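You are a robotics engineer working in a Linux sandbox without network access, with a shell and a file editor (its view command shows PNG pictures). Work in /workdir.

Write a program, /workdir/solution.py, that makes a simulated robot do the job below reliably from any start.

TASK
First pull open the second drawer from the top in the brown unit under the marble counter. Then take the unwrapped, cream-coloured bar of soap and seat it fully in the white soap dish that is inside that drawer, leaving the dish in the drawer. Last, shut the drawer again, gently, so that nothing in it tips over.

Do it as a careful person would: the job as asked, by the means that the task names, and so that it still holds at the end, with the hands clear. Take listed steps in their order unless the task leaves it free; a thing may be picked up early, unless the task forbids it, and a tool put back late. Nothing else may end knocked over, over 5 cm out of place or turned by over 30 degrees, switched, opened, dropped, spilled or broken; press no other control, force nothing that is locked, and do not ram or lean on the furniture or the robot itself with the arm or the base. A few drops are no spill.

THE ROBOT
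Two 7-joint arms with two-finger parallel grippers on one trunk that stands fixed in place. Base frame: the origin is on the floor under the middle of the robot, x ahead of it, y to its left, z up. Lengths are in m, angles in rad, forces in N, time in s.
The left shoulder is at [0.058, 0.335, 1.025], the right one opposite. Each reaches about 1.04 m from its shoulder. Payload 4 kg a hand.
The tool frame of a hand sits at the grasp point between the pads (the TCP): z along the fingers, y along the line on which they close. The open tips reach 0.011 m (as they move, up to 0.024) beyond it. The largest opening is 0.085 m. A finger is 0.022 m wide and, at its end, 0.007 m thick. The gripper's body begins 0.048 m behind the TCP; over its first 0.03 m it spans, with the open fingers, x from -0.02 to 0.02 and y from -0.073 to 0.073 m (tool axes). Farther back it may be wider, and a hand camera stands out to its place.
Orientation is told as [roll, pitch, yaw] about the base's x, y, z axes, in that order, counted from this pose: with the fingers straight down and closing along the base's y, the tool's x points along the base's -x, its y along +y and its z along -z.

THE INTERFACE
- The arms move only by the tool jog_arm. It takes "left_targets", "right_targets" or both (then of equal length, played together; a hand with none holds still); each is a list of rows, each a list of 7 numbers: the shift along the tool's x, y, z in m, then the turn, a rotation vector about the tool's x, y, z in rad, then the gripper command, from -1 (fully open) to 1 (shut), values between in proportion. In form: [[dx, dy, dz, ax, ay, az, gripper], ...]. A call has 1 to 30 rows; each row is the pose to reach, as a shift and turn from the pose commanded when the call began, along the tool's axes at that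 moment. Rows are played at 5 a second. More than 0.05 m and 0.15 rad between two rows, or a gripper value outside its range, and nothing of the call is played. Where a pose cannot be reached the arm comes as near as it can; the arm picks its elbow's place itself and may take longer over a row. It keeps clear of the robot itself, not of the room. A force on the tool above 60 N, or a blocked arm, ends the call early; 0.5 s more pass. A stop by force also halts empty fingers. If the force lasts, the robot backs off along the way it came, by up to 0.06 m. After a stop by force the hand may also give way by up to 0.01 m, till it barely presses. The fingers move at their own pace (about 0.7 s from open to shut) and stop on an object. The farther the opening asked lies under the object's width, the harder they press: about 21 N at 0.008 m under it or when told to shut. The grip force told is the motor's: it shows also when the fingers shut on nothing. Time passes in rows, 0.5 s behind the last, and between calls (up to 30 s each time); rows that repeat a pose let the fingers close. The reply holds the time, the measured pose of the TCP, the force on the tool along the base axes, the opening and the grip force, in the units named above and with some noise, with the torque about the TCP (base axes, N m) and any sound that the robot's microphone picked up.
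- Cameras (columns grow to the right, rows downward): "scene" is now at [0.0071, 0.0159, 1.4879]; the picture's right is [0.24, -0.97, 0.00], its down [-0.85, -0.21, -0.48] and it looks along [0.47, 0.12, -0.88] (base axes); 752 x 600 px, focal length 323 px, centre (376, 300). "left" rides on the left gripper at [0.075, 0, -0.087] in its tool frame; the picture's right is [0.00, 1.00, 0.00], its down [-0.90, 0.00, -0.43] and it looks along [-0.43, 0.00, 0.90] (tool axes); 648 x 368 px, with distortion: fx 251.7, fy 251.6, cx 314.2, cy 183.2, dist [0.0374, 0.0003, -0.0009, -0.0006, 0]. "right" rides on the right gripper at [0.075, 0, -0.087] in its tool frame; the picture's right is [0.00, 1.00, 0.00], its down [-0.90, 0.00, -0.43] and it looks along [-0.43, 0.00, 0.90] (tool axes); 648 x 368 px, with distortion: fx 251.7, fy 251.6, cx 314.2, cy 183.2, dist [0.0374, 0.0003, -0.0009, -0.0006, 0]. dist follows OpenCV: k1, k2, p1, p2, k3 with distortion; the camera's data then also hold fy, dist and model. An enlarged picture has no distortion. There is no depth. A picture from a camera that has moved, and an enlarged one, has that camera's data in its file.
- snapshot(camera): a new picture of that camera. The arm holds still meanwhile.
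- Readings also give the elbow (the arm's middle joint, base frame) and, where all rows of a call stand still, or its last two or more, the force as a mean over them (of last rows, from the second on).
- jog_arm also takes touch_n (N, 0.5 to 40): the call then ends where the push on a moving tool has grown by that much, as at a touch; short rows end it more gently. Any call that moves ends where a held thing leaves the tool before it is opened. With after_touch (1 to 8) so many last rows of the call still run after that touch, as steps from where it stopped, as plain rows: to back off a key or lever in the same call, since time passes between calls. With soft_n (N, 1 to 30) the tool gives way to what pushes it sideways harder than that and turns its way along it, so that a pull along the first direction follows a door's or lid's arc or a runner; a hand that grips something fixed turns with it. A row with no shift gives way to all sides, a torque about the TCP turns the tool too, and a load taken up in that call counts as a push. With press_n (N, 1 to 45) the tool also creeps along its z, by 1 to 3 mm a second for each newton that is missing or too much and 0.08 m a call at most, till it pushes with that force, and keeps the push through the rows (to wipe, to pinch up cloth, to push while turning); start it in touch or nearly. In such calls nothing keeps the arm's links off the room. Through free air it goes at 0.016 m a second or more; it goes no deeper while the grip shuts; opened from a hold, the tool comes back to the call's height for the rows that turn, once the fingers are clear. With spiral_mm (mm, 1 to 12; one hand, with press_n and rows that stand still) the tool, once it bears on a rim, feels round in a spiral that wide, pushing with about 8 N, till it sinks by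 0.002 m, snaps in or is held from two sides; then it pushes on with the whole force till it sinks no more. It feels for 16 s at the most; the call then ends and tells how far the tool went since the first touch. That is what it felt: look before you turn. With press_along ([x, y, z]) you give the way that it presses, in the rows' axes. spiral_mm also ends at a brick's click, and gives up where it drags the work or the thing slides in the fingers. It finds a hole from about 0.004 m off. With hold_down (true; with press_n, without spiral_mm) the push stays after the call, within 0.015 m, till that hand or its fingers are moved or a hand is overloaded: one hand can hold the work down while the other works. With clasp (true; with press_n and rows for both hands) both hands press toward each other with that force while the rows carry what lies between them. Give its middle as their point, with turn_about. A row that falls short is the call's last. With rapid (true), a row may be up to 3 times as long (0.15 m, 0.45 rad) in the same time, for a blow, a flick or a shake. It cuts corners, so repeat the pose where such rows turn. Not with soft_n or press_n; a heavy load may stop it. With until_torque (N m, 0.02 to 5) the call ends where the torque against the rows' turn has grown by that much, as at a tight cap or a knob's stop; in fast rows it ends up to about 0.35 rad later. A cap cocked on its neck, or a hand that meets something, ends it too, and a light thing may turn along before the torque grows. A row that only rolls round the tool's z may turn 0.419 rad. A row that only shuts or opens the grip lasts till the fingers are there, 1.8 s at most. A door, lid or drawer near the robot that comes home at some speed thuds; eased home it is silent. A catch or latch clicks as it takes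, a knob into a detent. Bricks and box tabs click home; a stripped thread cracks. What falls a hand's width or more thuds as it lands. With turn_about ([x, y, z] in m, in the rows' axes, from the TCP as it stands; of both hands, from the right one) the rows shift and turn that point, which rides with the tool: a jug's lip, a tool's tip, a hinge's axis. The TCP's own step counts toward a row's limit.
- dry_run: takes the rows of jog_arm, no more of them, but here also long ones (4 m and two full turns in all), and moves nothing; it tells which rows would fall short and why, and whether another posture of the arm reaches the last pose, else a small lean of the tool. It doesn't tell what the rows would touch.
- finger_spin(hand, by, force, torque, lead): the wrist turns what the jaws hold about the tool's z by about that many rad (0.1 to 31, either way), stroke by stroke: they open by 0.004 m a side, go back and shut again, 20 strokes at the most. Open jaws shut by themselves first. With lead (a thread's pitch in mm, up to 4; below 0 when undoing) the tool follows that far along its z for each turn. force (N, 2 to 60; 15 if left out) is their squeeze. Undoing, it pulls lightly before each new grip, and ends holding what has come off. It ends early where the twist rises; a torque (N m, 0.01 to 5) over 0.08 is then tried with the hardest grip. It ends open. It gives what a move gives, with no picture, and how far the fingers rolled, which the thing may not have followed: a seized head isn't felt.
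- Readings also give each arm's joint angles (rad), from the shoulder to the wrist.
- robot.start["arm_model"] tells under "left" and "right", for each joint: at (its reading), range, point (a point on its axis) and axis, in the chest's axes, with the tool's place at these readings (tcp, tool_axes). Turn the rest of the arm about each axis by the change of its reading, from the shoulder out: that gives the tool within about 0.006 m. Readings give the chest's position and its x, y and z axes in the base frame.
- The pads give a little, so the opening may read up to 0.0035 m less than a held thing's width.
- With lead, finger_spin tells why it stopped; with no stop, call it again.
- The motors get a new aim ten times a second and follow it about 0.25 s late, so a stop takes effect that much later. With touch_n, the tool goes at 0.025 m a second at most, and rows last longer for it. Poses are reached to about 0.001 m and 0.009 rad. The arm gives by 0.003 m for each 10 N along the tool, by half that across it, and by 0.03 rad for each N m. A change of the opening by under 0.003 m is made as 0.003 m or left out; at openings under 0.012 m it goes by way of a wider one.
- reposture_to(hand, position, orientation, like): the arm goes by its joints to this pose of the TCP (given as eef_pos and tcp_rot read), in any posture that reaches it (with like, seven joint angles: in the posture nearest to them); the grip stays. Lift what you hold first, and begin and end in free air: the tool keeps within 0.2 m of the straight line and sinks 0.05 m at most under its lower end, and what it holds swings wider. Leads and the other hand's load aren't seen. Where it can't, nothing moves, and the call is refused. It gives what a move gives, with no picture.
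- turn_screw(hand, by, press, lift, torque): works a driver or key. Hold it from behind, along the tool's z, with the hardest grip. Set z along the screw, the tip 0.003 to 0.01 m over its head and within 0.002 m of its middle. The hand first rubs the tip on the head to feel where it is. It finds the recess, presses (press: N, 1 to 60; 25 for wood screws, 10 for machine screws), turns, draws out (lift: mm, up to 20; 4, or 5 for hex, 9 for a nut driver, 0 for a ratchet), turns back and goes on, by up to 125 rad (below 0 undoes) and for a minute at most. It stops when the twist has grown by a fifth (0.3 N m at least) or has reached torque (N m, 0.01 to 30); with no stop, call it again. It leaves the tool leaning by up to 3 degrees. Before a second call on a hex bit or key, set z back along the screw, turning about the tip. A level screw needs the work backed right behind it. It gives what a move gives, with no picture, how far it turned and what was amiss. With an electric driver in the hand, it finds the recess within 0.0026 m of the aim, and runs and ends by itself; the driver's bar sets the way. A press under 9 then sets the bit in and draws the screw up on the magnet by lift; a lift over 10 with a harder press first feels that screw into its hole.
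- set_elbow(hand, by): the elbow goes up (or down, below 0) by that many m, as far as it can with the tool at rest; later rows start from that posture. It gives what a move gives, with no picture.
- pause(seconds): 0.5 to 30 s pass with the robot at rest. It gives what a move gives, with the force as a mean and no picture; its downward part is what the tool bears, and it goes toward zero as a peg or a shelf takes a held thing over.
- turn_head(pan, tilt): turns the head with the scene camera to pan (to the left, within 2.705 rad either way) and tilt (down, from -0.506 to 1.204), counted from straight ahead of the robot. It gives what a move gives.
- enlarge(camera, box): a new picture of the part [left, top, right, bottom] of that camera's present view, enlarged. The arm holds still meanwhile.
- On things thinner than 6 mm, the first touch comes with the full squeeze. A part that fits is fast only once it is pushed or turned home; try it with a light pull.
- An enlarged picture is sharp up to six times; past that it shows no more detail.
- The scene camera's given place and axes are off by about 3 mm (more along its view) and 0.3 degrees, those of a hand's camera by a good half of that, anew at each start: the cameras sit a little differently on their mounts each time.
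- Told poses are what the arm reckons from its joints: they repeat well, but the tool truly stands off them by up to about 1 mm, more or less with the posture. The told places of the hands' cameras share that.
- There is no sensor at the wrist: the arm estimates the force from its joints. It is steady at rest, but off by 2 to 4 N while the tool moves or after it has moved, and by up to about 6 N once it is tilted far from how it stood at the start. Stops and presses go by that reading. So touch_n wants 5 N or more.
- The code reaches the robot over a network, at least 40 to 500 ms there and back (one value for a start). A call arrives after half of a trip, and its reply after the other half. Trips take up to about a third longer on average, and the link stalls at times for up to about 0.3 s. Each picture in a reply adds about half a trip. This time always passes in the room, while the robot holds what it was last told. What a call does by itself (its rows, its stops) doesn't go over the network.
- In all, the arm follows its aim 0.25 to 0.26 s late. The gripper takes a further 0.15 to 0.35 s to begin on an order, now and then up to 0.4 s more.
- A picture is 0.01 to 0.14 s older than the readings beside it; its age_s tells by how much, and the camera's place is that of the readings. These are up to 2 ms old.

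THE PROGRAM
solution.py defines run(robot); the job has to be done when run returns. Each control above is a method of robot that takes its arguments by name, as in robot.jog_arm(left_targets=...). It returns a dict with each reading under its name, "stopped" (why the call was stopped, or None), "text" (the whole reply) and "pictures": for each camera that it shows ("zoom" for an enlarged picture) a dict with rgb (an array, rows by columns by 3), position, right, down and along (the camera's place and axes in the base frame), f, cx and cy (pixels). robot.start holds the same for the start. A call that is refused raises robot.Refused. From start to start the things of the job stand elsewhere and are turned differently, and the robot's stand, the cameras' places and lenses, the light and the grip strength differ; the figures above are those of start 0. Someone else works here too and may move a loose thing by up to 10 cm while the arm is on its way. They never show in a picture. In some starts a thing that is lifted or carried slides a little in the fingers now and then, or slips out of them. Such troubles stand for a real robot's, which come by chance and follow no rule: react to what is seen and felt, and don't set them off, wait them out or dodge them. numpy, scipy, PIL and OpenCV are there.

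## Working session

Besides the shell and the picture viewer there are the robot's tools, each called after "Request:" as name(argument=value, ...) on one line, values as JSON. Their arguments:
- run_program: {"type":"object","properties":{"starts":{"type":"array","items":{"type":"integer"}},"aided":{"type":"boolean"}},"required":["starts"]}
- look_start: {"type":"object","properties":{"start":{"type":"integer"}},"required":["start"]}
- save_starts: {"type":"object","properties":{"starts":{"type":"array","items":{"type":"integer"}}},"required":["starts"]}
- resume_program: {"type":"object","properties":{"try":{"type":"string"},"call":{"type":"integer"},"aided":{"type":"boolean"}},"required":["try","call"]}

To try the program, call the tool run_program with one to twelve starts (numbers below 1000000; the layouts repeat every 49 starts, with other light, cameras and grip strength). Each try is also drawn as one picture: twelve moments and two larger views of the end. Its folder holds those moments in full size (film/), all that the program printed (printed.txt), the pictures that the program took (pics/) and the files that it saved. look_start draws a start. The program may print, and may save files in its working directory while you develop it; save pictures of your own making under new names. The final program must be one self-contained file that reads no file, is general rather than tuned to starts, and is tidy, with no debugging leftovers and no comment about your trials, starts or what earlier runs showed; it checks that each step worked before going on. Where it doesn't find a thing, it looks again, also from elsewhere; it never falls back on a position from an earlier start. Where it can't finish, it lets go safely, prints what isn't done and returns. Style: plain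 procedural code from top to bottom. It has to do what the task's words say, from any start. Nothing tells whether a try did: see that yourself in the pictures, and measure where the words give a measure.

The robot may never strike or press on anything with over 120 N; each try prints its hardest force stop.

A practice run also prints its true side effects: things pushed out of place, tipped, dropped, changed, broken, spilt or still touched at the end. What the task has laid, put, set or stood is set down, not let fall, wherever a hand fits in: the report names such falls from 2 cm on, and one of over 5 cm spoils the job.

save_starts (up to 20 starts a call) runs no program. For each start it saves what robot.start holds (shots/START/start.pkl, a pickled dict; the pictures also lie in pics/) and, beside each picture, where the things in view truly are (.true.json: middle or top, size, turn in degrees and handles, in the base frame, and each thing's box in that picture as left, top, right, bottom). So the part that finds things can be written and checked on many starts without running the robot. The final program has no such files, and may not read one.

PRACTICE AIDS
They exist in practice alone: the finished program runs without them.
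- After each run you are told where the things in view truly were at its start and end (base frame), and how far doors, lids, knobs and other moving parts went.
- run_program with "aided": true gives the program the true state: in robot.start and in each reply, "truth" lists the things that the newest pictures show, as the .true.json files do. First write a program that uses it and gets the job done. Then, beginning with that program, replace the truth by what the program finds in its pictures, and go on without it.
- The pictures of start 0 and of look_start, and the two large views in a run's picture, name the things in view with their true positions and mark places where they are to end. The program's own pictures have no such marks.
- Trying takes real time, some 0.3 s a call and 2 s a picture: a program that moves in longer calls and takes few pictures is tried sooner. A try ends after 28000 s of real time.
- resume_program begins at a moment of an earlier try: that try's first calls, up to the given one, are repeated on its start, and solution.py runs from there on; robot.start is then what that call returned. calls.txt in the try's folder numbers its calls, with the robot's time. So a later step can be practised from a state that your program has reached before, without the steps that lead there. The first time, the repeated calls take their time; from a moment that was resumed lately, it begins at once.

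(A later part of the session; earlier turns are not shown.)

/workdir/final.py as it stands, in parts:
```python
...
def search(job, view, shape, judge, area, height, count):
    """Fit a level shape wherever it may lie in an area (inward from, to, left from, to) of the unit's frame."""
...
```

Request:
run_program(starts=[48,100,105,110,115,120,125,130,136,145,150,158])

```text
start 48: the program ran to its end; ended at 204 s after 92 calls; force stops 0; side effects: none; picture: runs/032_start48/film.png
truly, at the start (base frame, m): second vanity drawer middle [1.011, 0.258, 0.538], slid to 0.0 (shut 0.0, open 0.575); bar of soap middle [0.928, 0.06, 0.763], turned -51.0 degrees
truly, at the end (base frame, m): second vanity drawer middle [1.011, 0.258, 0.538], slid to 0.0 (shut 0.0, open 0.575); bar of soap middle [0.87, 0.189, 0.555], turned -3.0 degrees; soap dish middle [0.87, 0.186, 0.542], turned -3.0 degrees; lid middle [0.796, 0.283, 0.578], turned -45.0 degrees; body butter jar middle [0.796, 0.283, 0.555], turned -45.0 degrees; top vanity drawer middle [1.011, 0.258, 0.653], slid to 0.0 (shut 0.0, open 0.575); medicine box middle [1.107, 0.099, 0.561], turned -40.0 degrees; lid middle [0.994, 0.326, 0.578], turned -45.0 degrees; medicine box middle [1.139, 0.131, 0.561], turned -48.0 degrees; third vanity drawer middle [1.011, 0.258, 0.423], slid to 0.0 (shut 0.0, open 0.575); clay mask jar middle [0.994, 0.326, 0.555], turned -45.0 degrees
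truly, parts that move: second vanity drawer slides from 0 (shut) to 575 (open) mm: 0 at the start, 0 to 344.5 on the way, 0 at the end; top vanity drawer slides from 0 (shut) to 575 (open) mm: 0 at the start, 0 to 0 on the way, 0 at the end; third vanity drawer slides from 0 (shut) to 575 (open) mm: 0 at the start, 0 to 0 on the way, 0 at the end; bottom vanity drawer slides from 0 (shut) to 575 (open) mm: 0 at the start, 0 to 0 on the way, 0 at the end; pop-up drain stopper slides from 0 (shut) to 10 (open) mm: -0 at the start, -0 to -0 on the way, -0 at the end; soap pump bottle pump slides from 0 (shut) to 13 (open) mm: -0 at the start, -0 to -0 on the way, -0 at the end

start 100: the program ran to its end; ended at 161 s after 80 calls; force stops 0; side effects: none; picture: runs/032_start100/film.png
truly, at the start (base frame, m): second vanity drawer middle [0.941, 0.187, 0.538], slid to 0.0 (shut 0.0, open 0.575); bar of soap middle [0.912, 0.075, 0.763], turned 153.0 degrees
truly, at the end (base frame, m): second vanity drawer middle [0.941, 0.187, 0.538], slid to 0.0 (shut 0.0, open 0.575); bar of soap middle [0.859, 0.051, 0.555], turned -157.0 degrees; soap dish middle [0.858, 0.052, 0.542], turned -159.0 degrees; lid middle [0.725, 0.212, 0.578], turned -45.0 degrees; body butter jar middle [0.725, 0.212, 0.555], turned -45.0 degrees; medicine box middle [1.037, 0.029, 0.561], turned -40.0 degrees; top vanity drawer middle [0.941, 0.187, 0.653], slid to 0.0 (shut 0.0, open 0.575); medicine box middle [1.068, 0.061, 0.561], turned -48.0 degrees; lid middle [0.923, 0.255, 0.578], turned -45.0 degrees; third vanity drawer middle [0.941, 0.187, 0.423], slid to 0.0 (shut 0.0, open 0.575); clay mask jar middle [0.923, 0.255, 0.555], turned -45.0 degrees
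truly, parts that move: second vanity drawer slides from 0 (shut) to 575 (open) mm: 0 at the start, 0 to 342.7 on the way, 0 at the end; top vanity drawer slides from 0 (shut) to 575 (open) mm: 0 at the start, 0 to 0 on the way, 0 at the end; third vanity drawer slides from 0 (shut) to 575 (open) mm: 0 at the start, 0 to 0 on the way, 0 at the end; bottom vanity drawer slides from 0 (shut) to 575 (open) mm: 0 at the start, 0 to 0 on the way, 0 at the end

start 105: the program ran to its end; ended at 206 s after 110 calls; force stops 0; side effects: none; picture: runs/032_start105/film.png
truly, at the start (base frame, m): second vanity drawer middle [0.948, -0.183, 0.538], slid to 0.0 (shut 0.0, open 0.575); bar of soap middle [0.799, 0.187, 0.763], turned 7.0 degrees
truly, at the end (base frame, m): second vanity drawer middle [0.948, -0.183, 0.538], slid to 0.0 (shut 0.0, open 0.575); bar of soap middle [0.841, -0.166, 0.555], turned 56.0 degrees; soap dish middle [0.84, -0.17, 0.542], turned -123.0 degrees; lid middle [0.813, -0.013, 0.578], turned -90.0 degrees; top vanity drawer middle [0.948, -0.183, 0.653], slid to 0.0 (shut 0.0, open 0.575); medicine box middle [0.903, -0.363, 0.561], turned -85.0 degrees; lid middle [0.983, -0.123, 0.578], turned -90.0 degrees; medicine box middle [0.948, -0.363, 0.561], turned -93.0 degrees; third vanity drawer middle [0.948, -0.183, 0.423], slid to 0.0 (shut 0.0, open 0.575); clay mask jar middle [0.983, -0.123, 0.555], turned -90.0 degrees
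truly, parts that move: second vanity drawer slides from 0 (shut) to 575 (open) mm: 0 at the start, 0 to 345.2 on the way, 0 at the end; top vanity drawer slides from 0 (shut) to 575 (open) mm: 0 at the start, 0 to 0 on the way, 0 at the end; third vanity drawer slides from 0 (shut) to 575 (open) mm: 0 at the start, 0 to 0 on the way, 0 at the end; bottom vanity drawer slides from 0 (shut) to 575 (open) mm: 0 at the start, 0 to 0 on the way, 0 at the end

start 110: the program ran to its end; ended at 138 s after 73 calls; force stops 0; side effects: none; picture: runs/032_start110/film.png
truly, at the start (base frame, m): second vanity drawer middle [0.941, 0.187, 0.538], slid to 0.0 (shut 0.0, open 0.575); bar of soap middle [0.717, 0.34, 0.763], turned 95.0 degrees
truly, at the end (base frame, m): second vanity drawer middle [0.941, 0.187, 0.538], slid to 0.0 (shut 0.0, open 0.575); bar of soap middle [0.837, 0.11, 0.555], turned 39.0 degrees; soap dish top [0.836, 0.107, 0.54], turned 38.0 degrees; soap dish middle [0.836, 0.107, 0.542], turned 38.0 degrees; lid middle [0.725, 0.212, 0.578], turned -45.0 degrees; body butter jar middle [0.725, 0.212, 0.555], turned -45.0 degrees; medicine box middle [1.037, 0.029, 0.561], turned -40.0 degrees; top vanity drawer middle [0.941, 0.187, 0.653], slid to 0.0 (shut 0.0, open 0.575); medicine box middle [1.068, 0.061, 0.561], turned -48.0 degrees; lid middle [0.923, 0.255, 0.578], turned -45.0 degrees; third vanity drawer middle [0.941, 0.187, 0.423], slid to 0.0 (shut 0.0, open 0.575); clay mask jar middle [0.923, 0.255, 0.555], turned -45.0 degrees
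truly, parts that move: second vanity drawer slides from 0 (shut) to 575 (open) mm: 0 at the start, 0 to 345.4 on the way, 0 at the end; top vanity drawer slides from 0 (shut) to 575 (open) mm: 0 at the start, 0 to 0 on the way, 0 at the end; third vanity drawer slides from 0 (shut) to 575 (open) mm: 0 at the start, 0 to 0 on the way, 0 at the end; bottom vanity drawer slides from 0 (shut) to 575 (open) mm: 0 at the start, 0 to 0 on the way, 0 at the end

start 115: the program ran to its end; ended at 214 s after 112 calls; force stops 0; side effects: none; picture: runs/032_start115/film.png
truly, at the start (base frame, m): second vanity drawer middle [1.048, -0.183, 0.538], slid to 0.0 (shut 0.0, open 0.575); bar of soap middle [0.854, 0.03, 0.763], turned -7.0 degrees
truly, at the end (base frame, m): second vanity drawer middle [1.048, -0.183, 0.538], slid to 0.0 (shut 0.0, open 0.575); bar of soap middle [0.95, -0.152, 0.555], turned -5.0 degrees; soap dish middle [0.945, -0.152, 0.542], turned 175.0 degrees; lid middle [0.913, -0.013, 0.578], turned -90.0 degrees; body butter jar middle [0.913, -0.013, 0.555], turned -90.0 degrees; top vanity drawer middle [1.048, -0.183, 0.653], slid to 0.0 (shut 0.0, open 0.575); medicine box middle [1.003, -0.363, 0.561], turned -85.0 degrees; lid middle [1.083, -0.123, 0.578], turned -90.0 degrees; medicine box middle [1.048, -0.363, 0.561], turned -93.0 degrees; clay mask jar middle [1.083, -0.123, 0.555], turned -90.0 degrees; third vanity drawer middle [1.048, -0.183, 0.423], slid to 0.0 (shut 0.0, open 0.575)
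truly, parts that move: second vanity drawer slides from 0 (shut) to 575 (open) mm: 0 at the start, 0 to 348.6 on the way, 0 at the end; top vanity drawer slides from 0 (shut) to 575 (open) mm: 0 at the start, 0 to 0 on the way, 0 at the end; third vanity drawer slides from 0 (shut) to 575 (open) mm: 0 at the start, 0 to 0 on the way, 0 at the end; bottom vanity drawer slides from 0 (shut) to 575 (open) mm: 0 at the start, 0 to 0 on the way, 0 at the end

start 120: the program ran to its end; ended at 167 s after 81 calls; force stops 0; side effects: none; picture: runs/032_start120/film.png
truly, at the start (base frame, m): second vanity drawer middle [0.941, 0.329, 0.538], slid to 0.0 (shut 0.0, open 0.575); bar of soap middle [0.864, 0.143, 0.763], turned 119.0 degrees
truly, at the end (base frame, m): second vanity drawer middle [0.941, 0.329, 0.538], slid to 0.0 (shut 0.0, open 0.575); bar of soap middle [0.876, 0.279, 0.555], turned -55.0 degrees; lid middle [0.725, 0.354, 0.578], turned -45.0 degrees; body butter jar middle [0.725, 0.354, 0.555], turned -45.0 degrees; soap dish middle [0.878, 0.278, 0.542], turned -54.0 degrees; top vanity drawer middle [0.941, 0.329, 0.653], slid to 0.0 (shut 0.0, open 0.575); medicine box middle [1.037, 0.17, 0.561], turned -40.0 degrees; lid middle [0.923, 0.396, 0.578], turned -45.0 degrees; clay mask jar middle [0.923, 0.396, 0.555], turned -45.0 degrees; medicine box middle [1.068, 0.202, 0.561], turned -48.0 degrees; third vanity drawer middle [0.941, 0.329, 0.423], slid to 0.0 (shut 0.0, open 0.575)
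truly, parts that move: second vanity drawer slides from 0 (shut) to 575 (open) mm: 0 at the start, 0 to 340.8 on the way, 0 at the end; top vanity drawer slides from 0 (shut) to 575 (open) mm: 0 at the start, 0 to 0 on the way, 0 at the end; third vanity drawer slides from 0 (shut) to 575 (open) mm: 0 at the start, 0 to 0 on the way, 0 at the end; bottom vanity drawer slides from 0 (shut) to 575 (open) mm: 0 at the start, 0 to 0 on the way, 0 at the end; spray bottle trigger turns from 0 (shut) to 20 (open) degrees: -0 at the start, -0 to -0 on the way, -0 at the end

start 125: the program ran to its end; ended at 187 s after 98 calls; force stops 0; side effects: none; picture: runs/032_start125/film.png
truly, at the start (base frame, m): second vanity drawer middle [0.941, 0.329, 0.538], slid to 0.0 (shut 0.0, open 0.575); bar of soap middle [0.781, 0.191, 0.763], turned -45.0 degrees
truly, at the end (base frame, m): second vanity drawer middle [0.941, 0.329, 0.538], slid to 0.0 (shut 0.0, open 0.575); bar of soap middle [0.934, 0.136, 0.555], turned 40.0 degrees; soap dish middle [0.931, 0.134, 0.542], turned 41.0 degrees; lid middle [0.725, 0.354, 0.578], turned -45.0 degrees; body butter jar middle [0.725, 0.354, 0.555], turned -45.0 degrees; top vanity drawer middle [0.941, 0.329, 0.653], slid to 0.0 (shut 0.0, open 0.575); medicine box middle [1.037, 0.17, 0.561], turned -40.0 degrees; lid middle [0.923, 0.396, 0.578], turned -45.0 degrees; medicine box middle [1.068, 0.202, 0.561], turned -48.0 degrees; third vanity drawer middle [0.941, 0.329, 0.423], slid to 0.0 (shut 0.0, open 0.575); clay mask jar middle [0.923, 0.396, 0.555], turned -45.0 degrees
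truly, parts that move: second vanity drawer slides from 0 (shut) to 575 (open) mm: 0 at the start, 0 to 343.3 on the way, 0 at the end; top vanity drawer slides from 0 (shut) to 575 (open) mm: 0 at the start, 0 to 0 on the way, 0 at the end; third vanity drawer slides from 0 (shut) to 575 (open) mm: 0 at the start, 0 to 0 on the way, 0 at the end; bottom vanity drawer slides from 0 (shut) to 575 (open) mm: 0 at the start, 0 to 0 on the way, 0 at the end

start 130: the program ran to its end; ended at 171 s after 72 calls; force stops 0; side effects: none; picture: runs/032_start130/film.png
truly, at the start (base frame, m): second vanity drawer middle [0.87, 0.328, 0.538], slid to 0.0 (shut 0.0, open 0.575); bar of soap middle [0.556, 0.394, 0.763], turned -132.0 degrees
truly, at the end (base frame, m): second vanity drawer middle [0.87, 0.328, 0.538], slid to 0.0 (shut 0.0, open 0.575); bar of soap middle [0.882, 0.109, 0.555], turned 144.0 degrees; soap dish middle [0.88, 0.109, 0.542], turned 145.0 degrees; lid middle [0.655, 0.354, 0.578], turned -45.0 degrees; body butter jar middle [0.655, 0.354, 0.555], turned -45.0 degrees; top vanity drawer middle [0.87, 0.328, 0.653], slid to 0.0 (shut 0.0, open 0.575); medicine box middle [0.966, 0.17, 0.561], turned -40.0 degrees; lid middle [0.853, 0.396, 0.578], turned -45.0 degrees; clay mask jar middle [0.853, 0.396, 0.555], turned -45.0 degrees; third vanity drawer middle [0.87, 0.328, 0.423], slid to 0.0 (shut 0.0, open 0.575); medicine box middle [0.998, 0.202, 0.561], turned -48.0 degrees
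truly, parts that move: second vanity drawer slides from 0 (shut) to 575 (open) mm: 0 at the start, 0 to 342.5 on the way, 0 at the end; top vanity drawer slides from 0 (shut) to 575 (open) mm: 0 at the start, 0 to 0 on the way, 0 at the end; third vanity drawer slides from 0 (shut) to 575 (open) mm: 0 at the start, 0 to 0 on the way, 0 at the end; bottom vanity drawer slides from 0 (shut) to 575 (open) mm: 0 at the start, 0 to 0 on the way, 0 at the end

start 136: the program ran to its end; ended at 306 s after 134 calls; force stops 0; side effects: none; picture: runs/032_start136/film.png
truly, at the start (base frame, m): second vanity drawer middle [0.948, -0.183, 0.538], slid to 0.0 (shut 0.0, open 0.575); bar of soap middle [0.858, 0.075, 0.763], turned -112.0 degrees
truly, at the end (base frame, m): second vanity drawer middle [0.948, -0.183, 0.538], slid to 0.0 (shut 0.0, open 0.575); bar of soap middle [0.794, -0.336, 0.555], turned -106.0 degrees; soap dish middle [0.792, -0.337, 0.542], turned 75.0 degrees; lid middle [0.813, -0.013, 0.578], turned -90.0 degrees; socket switch middle [1.07, -0.485, 1.147], turned to -7.0 degrees (shut -7.0, open 7.0); top vanity drawer middle [0.948, -0.183, 0.653], slid to 0.0 (shut 0.0, open 0.575); medicine box middle [0.903, -0.363, 0.561], turned -85.0 degrees; blue cloth middle [1.059, -0.334, 0.749], its own corners [[0.912, -0.479, 0.749], [1.193, -0.482, 0.749], [1.201, -0.199, 0.749], [0.919, -0.195, 0.749]], 100% lying open; lid middle [0.983, -0.123, 0.578], turned -90.0 degrees; clay mask jar middle [0.983, -0.123, 0.555], turned -90.0 degrees; third vanity drawer middle [0.948, -0.183, 0.423], slid to 0.0 (shut 0.0, open 0.575); medicine box middle [0.948, -0.363, 0.561], turned -93.0 degrees
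truly, parts that move: second vanity drawer slides from 0 (shut) to 575 (open) mm: 0 at the start, 0 to 346.6 on the way, 0 at the end; top vanity drawer slides from 0 (shut) to 575 (open) mm: 0 at the start, 0 to 0 on the way, 0 at the end; third vanity drawer slides from 0 (shut) to 575 (open) mm: 0 at the start, 0 to 0 on the way, 0 at the end; bottom vanity drawer slides from 0 (shut) to 575 (open) mm: 0 at the start, 0 to 0 on the way, 0 at the end; socket switch turns from -7 (shut) to 7 (open) degrees: -7 at the start, -7 to -7 on the way, -7 at the end

start 145: the program ran to its end; ended at 232 s after 112 calls; force stops 0; side effects: none; picture: runs/032_start145/film.png
truly, at the start (base frame, m): second vanity drawer middle [1.048, -0.183, 0.538], slid to 0.0 (shut 0.0, open 0.575); bar of soap middle [0.907, 0.047, 0.763], turned 76.0 degrees
truly, at the end (base frame, m): second vanity drawer middle [1.048, -0.183, 0.538], slid to 0.0 (shut 0.0, open 0.575); bar of soap middle [0.954, -0.195, 0.555], turned 6.0 degrees; soap dish middle [0.953, -0.196, 0.542], turned 6.0 degrees; top vanity drawer middle [1.048, -0.183, 0.653], slid to 0.0 (shut 0.0, open 0.575); medicine box middle [1.003, -0.363, 0.561], turned -85.0 degrees; lid middle [1.083, -0.123, 0.578], turned -90.0 degrees; medicine box middle [1.048, -0.363, 0.561], turned -93.0 degrees; third vanity drawer middle [1.048, -0.183, 0.423], slid to 0.0 (shut 0.0, open 0.575); clay mask jar middle [1.083, -0.123, 0.555], turned -90.0 degrees; blue cloth middle [1.159, -0.334, 0.749], its own corners [[1.012, -0.479, 0.749], [1.293, -0.481, 0.749], [1.301, -0.198, 0.749], [1.02, -0.195, 0.749]], 100% lying open
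truly, parts that move: second vanity drawer slides from 0 (shut) to 575 (open) mm: 0 at the start, 0 to 346.7 on the way, 0 at the end; top vanity drawer slides from 0 (shut) to 575 (open) mm: 0 at the start, 0 to 0 on the way, 0 at the end; third vanity drawer slides from 0 (shut) to 575 (open) mm: 0 at the start, 0 to 0 on the way, 0 at the end; bottom vanity drawer slides from 0 (shut) to 575 (open) mm: 0 at the start, 0 to 0 on the way, 0 at the end

start 150: the program ran to its end; ended at 135 s after 60 calls; force stops 0; side effects: none; picture: runs/032_start150/film.png
truly, at the start (base frame, m): second vanity drawer middle [0.87, 0.399, 0.538], slid to 0.0 (shut 0.0, open 0.575); bar of soap middle [0.715, 0.467, 0.763], turned -129.0 degrees
truly, at the end (base frame, m): second vanity drawer middle [0.87, 0.399, 0.538], slid to 0.0 (shut 0.0, open 0.575); bar of soap middle [0.825, 0.319, 0.555], turned -142.0 degrees; lid middle [0.655, 0.424, 0.578], turned -45.0 degrees; soap dish middle [0.828, 0.319, 0.542], turned 38.0 degrees; body butter jar middle [0.655, 0.424, 0.555], turned -45.0 degrees; top vanity drawer middle [0.87, 0.399, 0.653], slid to 0.0 (shut 0.0, open 0.575); medicine box middle [0.966, 0.24, 0.561], turned -40.0 degrees; lid middle [0.853, 0.467, 0.578], turned -45.0 degrees; medicine box middle [0.998, 0.272, 0.561], turned -48.0 degrees; third vanity drawer middle [0.87, 0.399, 0.423], slid to 0.0 (shut 0.0, open 0.575); clay mask jar middle [0.853, 0.467, 0.555], turned -45.0 degrees
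truly, parts that move: second vanity drawer slides from 0 (shut) to 575 (open) mm: 0 at the start, 0 to 341.4 on the way, 0 at the end; top vanity drawer slides from 0 (shut) to 575 (open) mm: 0 at the start, 0 to 0 on the way, 0 at the end; third vanity drawer slides from 0 (shut) to 575 (open) mm: 0 at the start, 0 to 0 on the way, 0 at the end; bottom vanity drawer slides from 0 (shut) to 575 (open) mm: 0 at the start, 0 to 0 on the way, 0 at the end

start 158: the program ran to its end; ended at 201 s after 94 calls; force stops 0; side effects: none; picture: runs/032_start158/film.png
truly, at the start (base frame, m): second vanity drawer middle [0.941, 0.187, 0.538], slid to 0.0 (shut 0.0, open 0.575); bar of soap middle [0.836, 0.203, 0.763], turned 153.0 degrees
truly, at the end (base frame, m): second vanity drawer middle [0.941, 0.187, 0.538], slid to 0.0 (shut 0.0, open 0.575); bar of soap middle [0.808, 0.08, 0.555], turned 102.0 degrees; soap dish middle [0.81, 0.081, 0.542], turned 102.0 degrees; lid middle [0.725, 0.212, 0.578], turned -45.0 degrees; body butter jar middle [0.725, 0.212, 0.555], turned -45.0 degrees; top vanity drawer middle [0.941, 0.187, 0.653], slid to 0.0 (shut 0.0, open 0.575); medicine box middle [1.037, 0.029, 0.561], turned -40.0 degrees; medicine box middle [1.068, 0.061, 0.561], turned -48.0 degrees; lid middle [0.923, 0.255, 0.578], turned -45.0 degrees; third vanity drawer middle [0.941, 0.187, 0.423], slid to 0.0 (shut 0.0, open 0.575); clay mask jar middle [0.923, 0.255, 0.555], turned -45.0 degrees; blue cloth middle [1.126, 0.16, 0.749], its own corners [[1.125, -0.047, 0.749], [1.325, 0.15, 0.749], [1.131, 0.356, 0.749], [0.93, 0.159, 0.749]], 100% lying open
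truly, parts that move: second vanity drawer slides from 0 (shut) to 575 (open) mm: 0 at the start, 0 to 344.5 on the way, 0 at the end; top vanity drawer slides from 0 (shut) to 575 (open) mm: 0 at the start, 0 to 0 on the way, 0 at the end; third vanity drawer slides from 0 (shut) to 575 (open) mm: 0 at the start, 0 to 0 on the way, 0 at the end; bottom vanity drawer slides from 0 (shut) to 575 (open) mm: 0 at the start, 0 to 0 on the way, 0 at the end
```

```bash
cd /workdir && cmp solution.py final_032.py && ls runs/032_start48 && for d in runs/032_*; do echo "== $d printed: [$(cat $d/printed.txt | head -3)]"; done; head -12 runs/032_start48/calls.txt | cut -c1-260; echo; grep -ihoE "stopped[^;]{0,90}|thud[a-z]*|left the tool|refus[a-z]*" runs/032_*/calls.txt | sed -E 's/[0-9.]+/N/g' | sort | uniq -c | sort -rn | head -20
```

```text
calls.txt
film
film.png
pics
printed.txt
solution.py
== runs/032_start100 printed: []
== runs/032_start105 printed: []
== runs/032_start110 printed: []
== runs/032_start115 printed: []
== runs/032_start120 printed: []
== runs/032_start125 printed: []
== runs/032_start130 printed: []
== runs/032_start136 printed: []
== runs/032_start145 printed: []
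== runs/032_start150 printed: []
== runs/032_start158 printed: []
== runs/032_start48 printed: []
1 3.5 s jog_arm
2 9.9 s reposture_to
3 10.3 s dry_run
4 10.7 s snapshot
5 12.2 s jog_arm
6 14.2 s jog_arm
7 16.3 s jog_arm
8 18.6 s jog_arm
9 22.6 s jog_arm
10 27.1 s jog_arm
11 31.6 s jog_arm
12 33.8 s jog_arm
```

View /workdir/runs/032_start48/film.png

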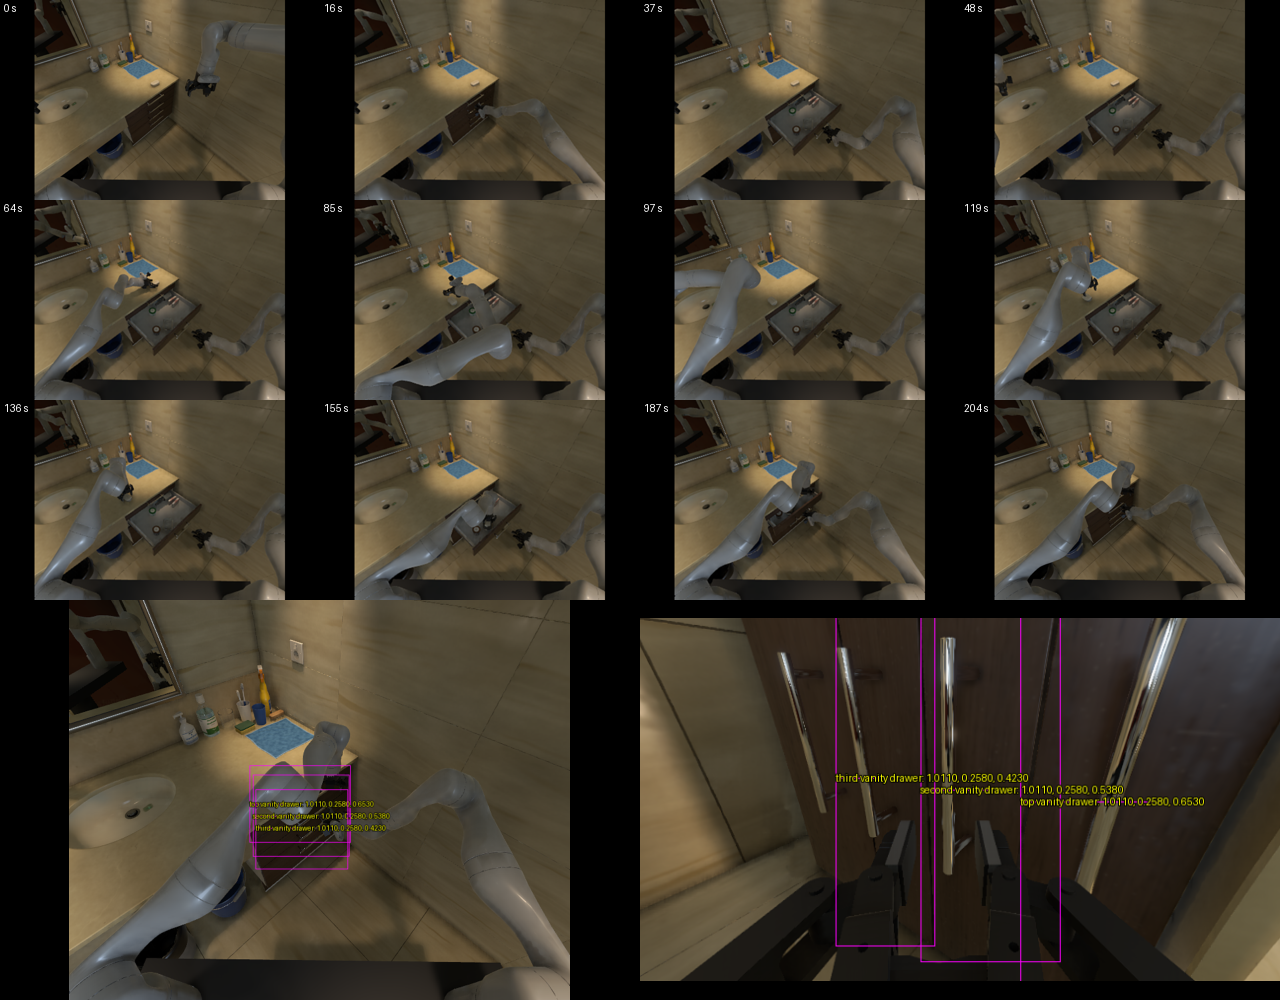

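```bash
cd /workdir && python3 - <<'E'
import glob,re
L=dict(jog_arm='j',reposture_to='R',dry_run='d',snapshot='S',enlarge='E',turn_head='H')
for d in sorted(glob.glob('runs/032_*'),key=lambda d:int(d.split('start')[1])):
    c=[l.split() for l in open(d+'/calls.txt')]
    print(d[9:].ljust(9),''.join(L.get(x[3],'?') for x in c), '|', set(' '.join(x[4:]) for x in c)-{''})
E
ls runs/032_start48/pics | head -40 | tr '\n' ' '
```

```text
start48   jRdSjjjjjjjjjjjEERRRdSjSjjSjjjjjjjjEREEERERRdSjSjEEERERdSjSjjSjjjSjjSjjjjjjSRRdSjjjjjjjjjjjj | set()
start100  jRdSjjjjjjjjjjjEERRRdSjSjjSjjjjjjjjEERjRRdSjSjjSjjjSjjSjjjjjjjSjRRdSjjjjjjjjjjjj | set()
start105  jRRdSjjjjjjjjjRdSjjjjjjjjjjRdSjjjjjjjjEERRRERRERjRRdSjSjjSjjjSjjSjjjjjjSjRdSjjjjjjjjjjRdSjjjjjjjjRdSjjjjjjjjjj | set()
start110  jRdSjjjjjjjjjjjEEERERdSjSjjSjjjjEERdSjSjjSjjjSjjSjjjjjjjSRRdSjjjjjjjjjjjj | set()
start115  jRRdSjjjjjjjjjjRRdSjjjjjjjjjEREERREjRRdSjSjjSjjjjjjjjEERRdSjSjjSjjjSjjSjjjjjjjSRjRRdSjjjjjjjjjjRRjRRdSjjjjjjjjjj | set()
start120  jRRdSjjjjjjjjjjjEERRdSjSjjSjjjjjjjjEREEERERdSjSjjSjjjSjjSjjjjjjjSRRdSjjjjjjjjjjjj | set()
start125  jRRdSjjjjjjjjjjjEERERRRdSjSjjSjjjjjjjjEEERRERRjRRdSjSjEREERdSjSjjSjjjSjjSjjjjjjjSjRRdSjjjjjjjjjjjj | set()
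start130  jRRRdSjjjjjjjjjjjEERdSjSjEEEEERERRdSjSjjSjjjSjjSjjjjjjjSRRdSjjjjjjjjjjjj | set()
start136  jRRdSjjjjjjjjjRdSjjjjjjjjjjRdSjjjjjjjjEERERRERdSjSjjSjjjjjjEREERRdSjSjEERdSjSjjSjjjSjjSjjjjjjjSRRRdSjjjjjjjjjjRdSjjjjjjjjRdSjjjjjjjjjj | set()
start145  jRRdSjjjjjjjjjjRRdSjjjjjjjjjEREERRERRRdSjSjjSjjjjjjjjEEERERdSjSjjSjjjSjjSjjjjjjjSRRRdSjjjjjjjjjjRRjRdSjjjjjjjjjj | set()
start150  jRRdSjjjjjjjjjjjEEERERdSjSjjSjjjSjjSjjjjjjjSRRdSjjjjjjjjjjjj | set()
start158  jRdSjjjjjjjjjjjEERdSjSjjSjjjjjEERdSjSjjSjjjSjjSjjjjjjSEEERjRRRdSSjSjjSjjjjjjSjRRdSjjjjjjjjjjjj | set()
000_left.json 000_left.png 000_right.json 000_right.png 000_scene.json 000_scene.png 005_right.json 005_right.png 021_zoom.json 021_zoom.png 022_zoom.json 022_zoom.png 030_left.json 030_left.png 032_left.json 032_left.png 036_left.json 036_left.png 048_zoom.json 048_zoom.png 050_zoom.json 050_zoom.png 051_zoom.json 051_zoom.png 053_zoom.json 053_zoom.png 056_zoom.json 056_zoom.png 061_left.json 061_left.png 064_left.json 064_left.png 066_zoom.json 066_zoom.png 067_zoom.json 067_zoom.png 068_zoom.json 068_zoom.png 071_zoom.json 071_zoom.png 
```

```bash
cd /workdir && python3 - <<'E'
import glob,re,os
from PIL import Image,ImageDraw
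L=dict(jog_arm='j',reposture_to='R',dry_run='d',snapshot='S',enlarge='E',turn_head='H')
tiles=[]
for d in sorted(glob.glob('runs/032_*'),key=lambda d:int(d.split('start')[1])):
    seq=''.join(L.get(l.split()[3],'?') for l in open(d+'/calls.txt'))
    hand=[f for f in sorted(glob.glob(d+'/pics/*.png')) if re.search(r'_(left|right)\.png',f) and '/000_' not in f]
    S=[m.start() for m in re.finditer('S',seq)]
    assert len(S)==len(hand),(d,len(S),len(hand))
    k=max(i for i,p in enumerate(S) if seq[p-4:p]=='jjjj')
    im=Image.open(hand[k]).convert('RGB').crop((154,40,474,300))
    ImageDraw.Draw(im).text((4,4),d[9:]+' '+os.path.basename(hand[k]),fill=(255,255,0)); tiles.append(im)
M=Image.new('RGB',(320*4,260*3))
for i,t in enumerate(tiles): M.paste(t,(320*(i%4),260*(i//4)))
os.makedirs('pics',exist_ok=True); M.save('pics/seated_032.jpg',quality=88)
E
for s in 110 136 158; do echo $s; ls runs/032_start$s/pics/*.png | xargs -n1 basename | tr '\n' ' '; echo; done
```

```text
110
000_left.png 000_right.png 000_scene.png 005_right.png 021_zoom.png 022_zoom.png 023_zoom.png 026_zoom.png 030_left.png 032_left.png 036_left.png 042_zoom.png 043_zoom.png 047_left.png 049_left.png 053_left.png 058_left.png 062_left.png 072_left.png 076_right.png 
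136
000_left.png 000_right.png 000_scene.png 007_left.png 023_left.png 041_left.png 052_zoom.png 053_zoom.png 057_zoom.png 061_zoom.png 065_right.png 067_right.png 071_right.png 080_zoom.png 082_zoom.png 083_zoom.png 088_right.png 091_right.png 093_zoom.png 094_zoom.png 098_right.png 100_right.png 104_right.png 108_right.png 112_right.png 121_right.png 127_left.png 142_left.png 155_left.png 
158
000_left.png 000_right.png 000_scene.png 005_right.png 021_zoom.png 022_zoom.png 026_left.png 028_left.png 032_left.png 040_zoom.png 041_zoom.png 045_left.png 047_left.png 051_left.png 056_left.png 060_left.png 068_left.png 069_zoom.png 070_zoom.png 072_zoom.png 081_right.png 082_right.png 085_right.png 088_right.png 097_right.png 103_right.png 
```

View /workdir/pics/seated_032.jpg

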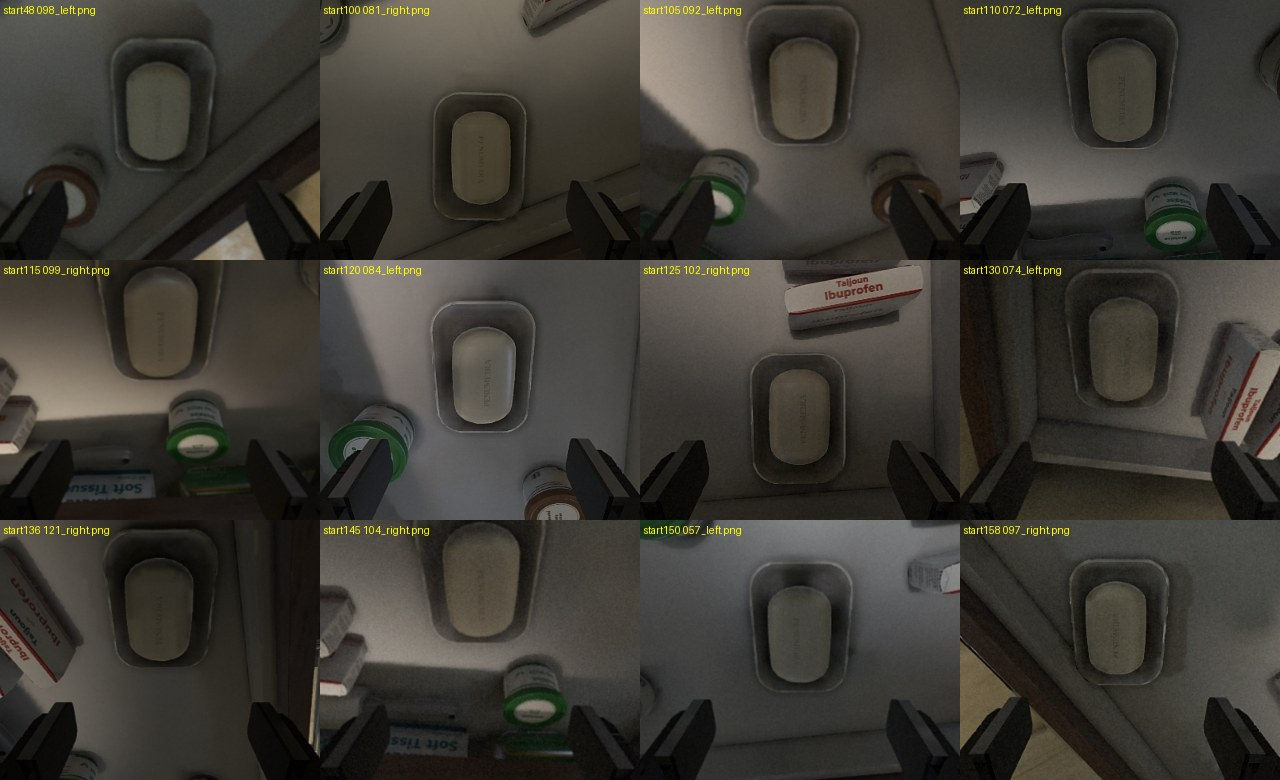

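```bash
cd /workdir && python3 - <<'E'
from PIL import Image,ImageDraw
rows=[(110,['032_left','036_left','043_zoom','047_left']),(136,['067_right','071_right','083_zoom','088_right']),(158,['028_left','032_left','041_zoom','045_left']),(158,['056_left','060_left','068_left','081_right'])]
M=Image.new('RGB',(400*4,240*len(rows)))
for r,(s,fs) in enumerate(rows):
    for c,f in enumerate(fs):
        im=Image.open(f'runs/032_start{s}/pics/{f}.png').convert('RGB'); im.thumbnail((400,240))
        im=im.point(lambda v:int(255*(v/255)**0.75))
        ImageDraw.Draw(im).text((4,4),f'{s} {f}',fill=(255,255,0)); M.paste(im,(400*c,240*r))
M.save('pics/odd_032.jpg',quality=88)
E
sed -n 27,35p runs/032_start110/calls.txt | tr '\n' ';'; echo; sed -n 52,62p runs/032_start136/calls.txt | tr '\n' ';'; echo; sed -n 23,32p runs/032_start158/calls.txt | tr '\n' ';'; echo; sed -n 44,56p runs/032_start158/calls.txt | tr '\n' ';'
```

```text
27 57.8 s jog_arm;28 57.9 s snapshot;29 60.0 s jog_arm;30 62.2 s jog_arm;31 64.3 s jog_arm;32 65.8 s jog_arm;33 65.9 s enlarge;34 66.8 s enlarge;35 70.5 s reposture_to;
52 128.5 s jog_arm;53 129.0 s snapshot;54 130.9 s jog_arm;55 133.3 s jog_arm;56 135.0 s jog_arm;57 137.5 s jog_arm;58 139.8 s jog_arm;59 141.5 s jog_arm;60 141.9 s enlarge;61 145.3 s reposture_to;62 145.7 s enlarge;
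23 62.6 s jog_arm;24 64.7 s jog_arm;25 64.9 s snapshot;26 66.4 s jog_arm;27 68.8 s jog_arm;28 71.3 s jog_arm;29 73.5 s jog_arm;30 75.0 s jog_arm;31 75.3 s enlarge;32 76.2 s enlarge;
44 95.8 s snapshot;45 97.5 s jog_arm;46 99.6 s jog_arm;47 99.8 s snapshot;48 100.9 s jog_arm;49 102.4 s jog_arm;50 104.7 s jog_arm;51 106.6 s jog_arm;52 108.7 s jog_arm;53 110.2 s jog_arm;54 110.4 s snapshot;55 111.9 s enlarge;56 112.9 s enlarge;
```

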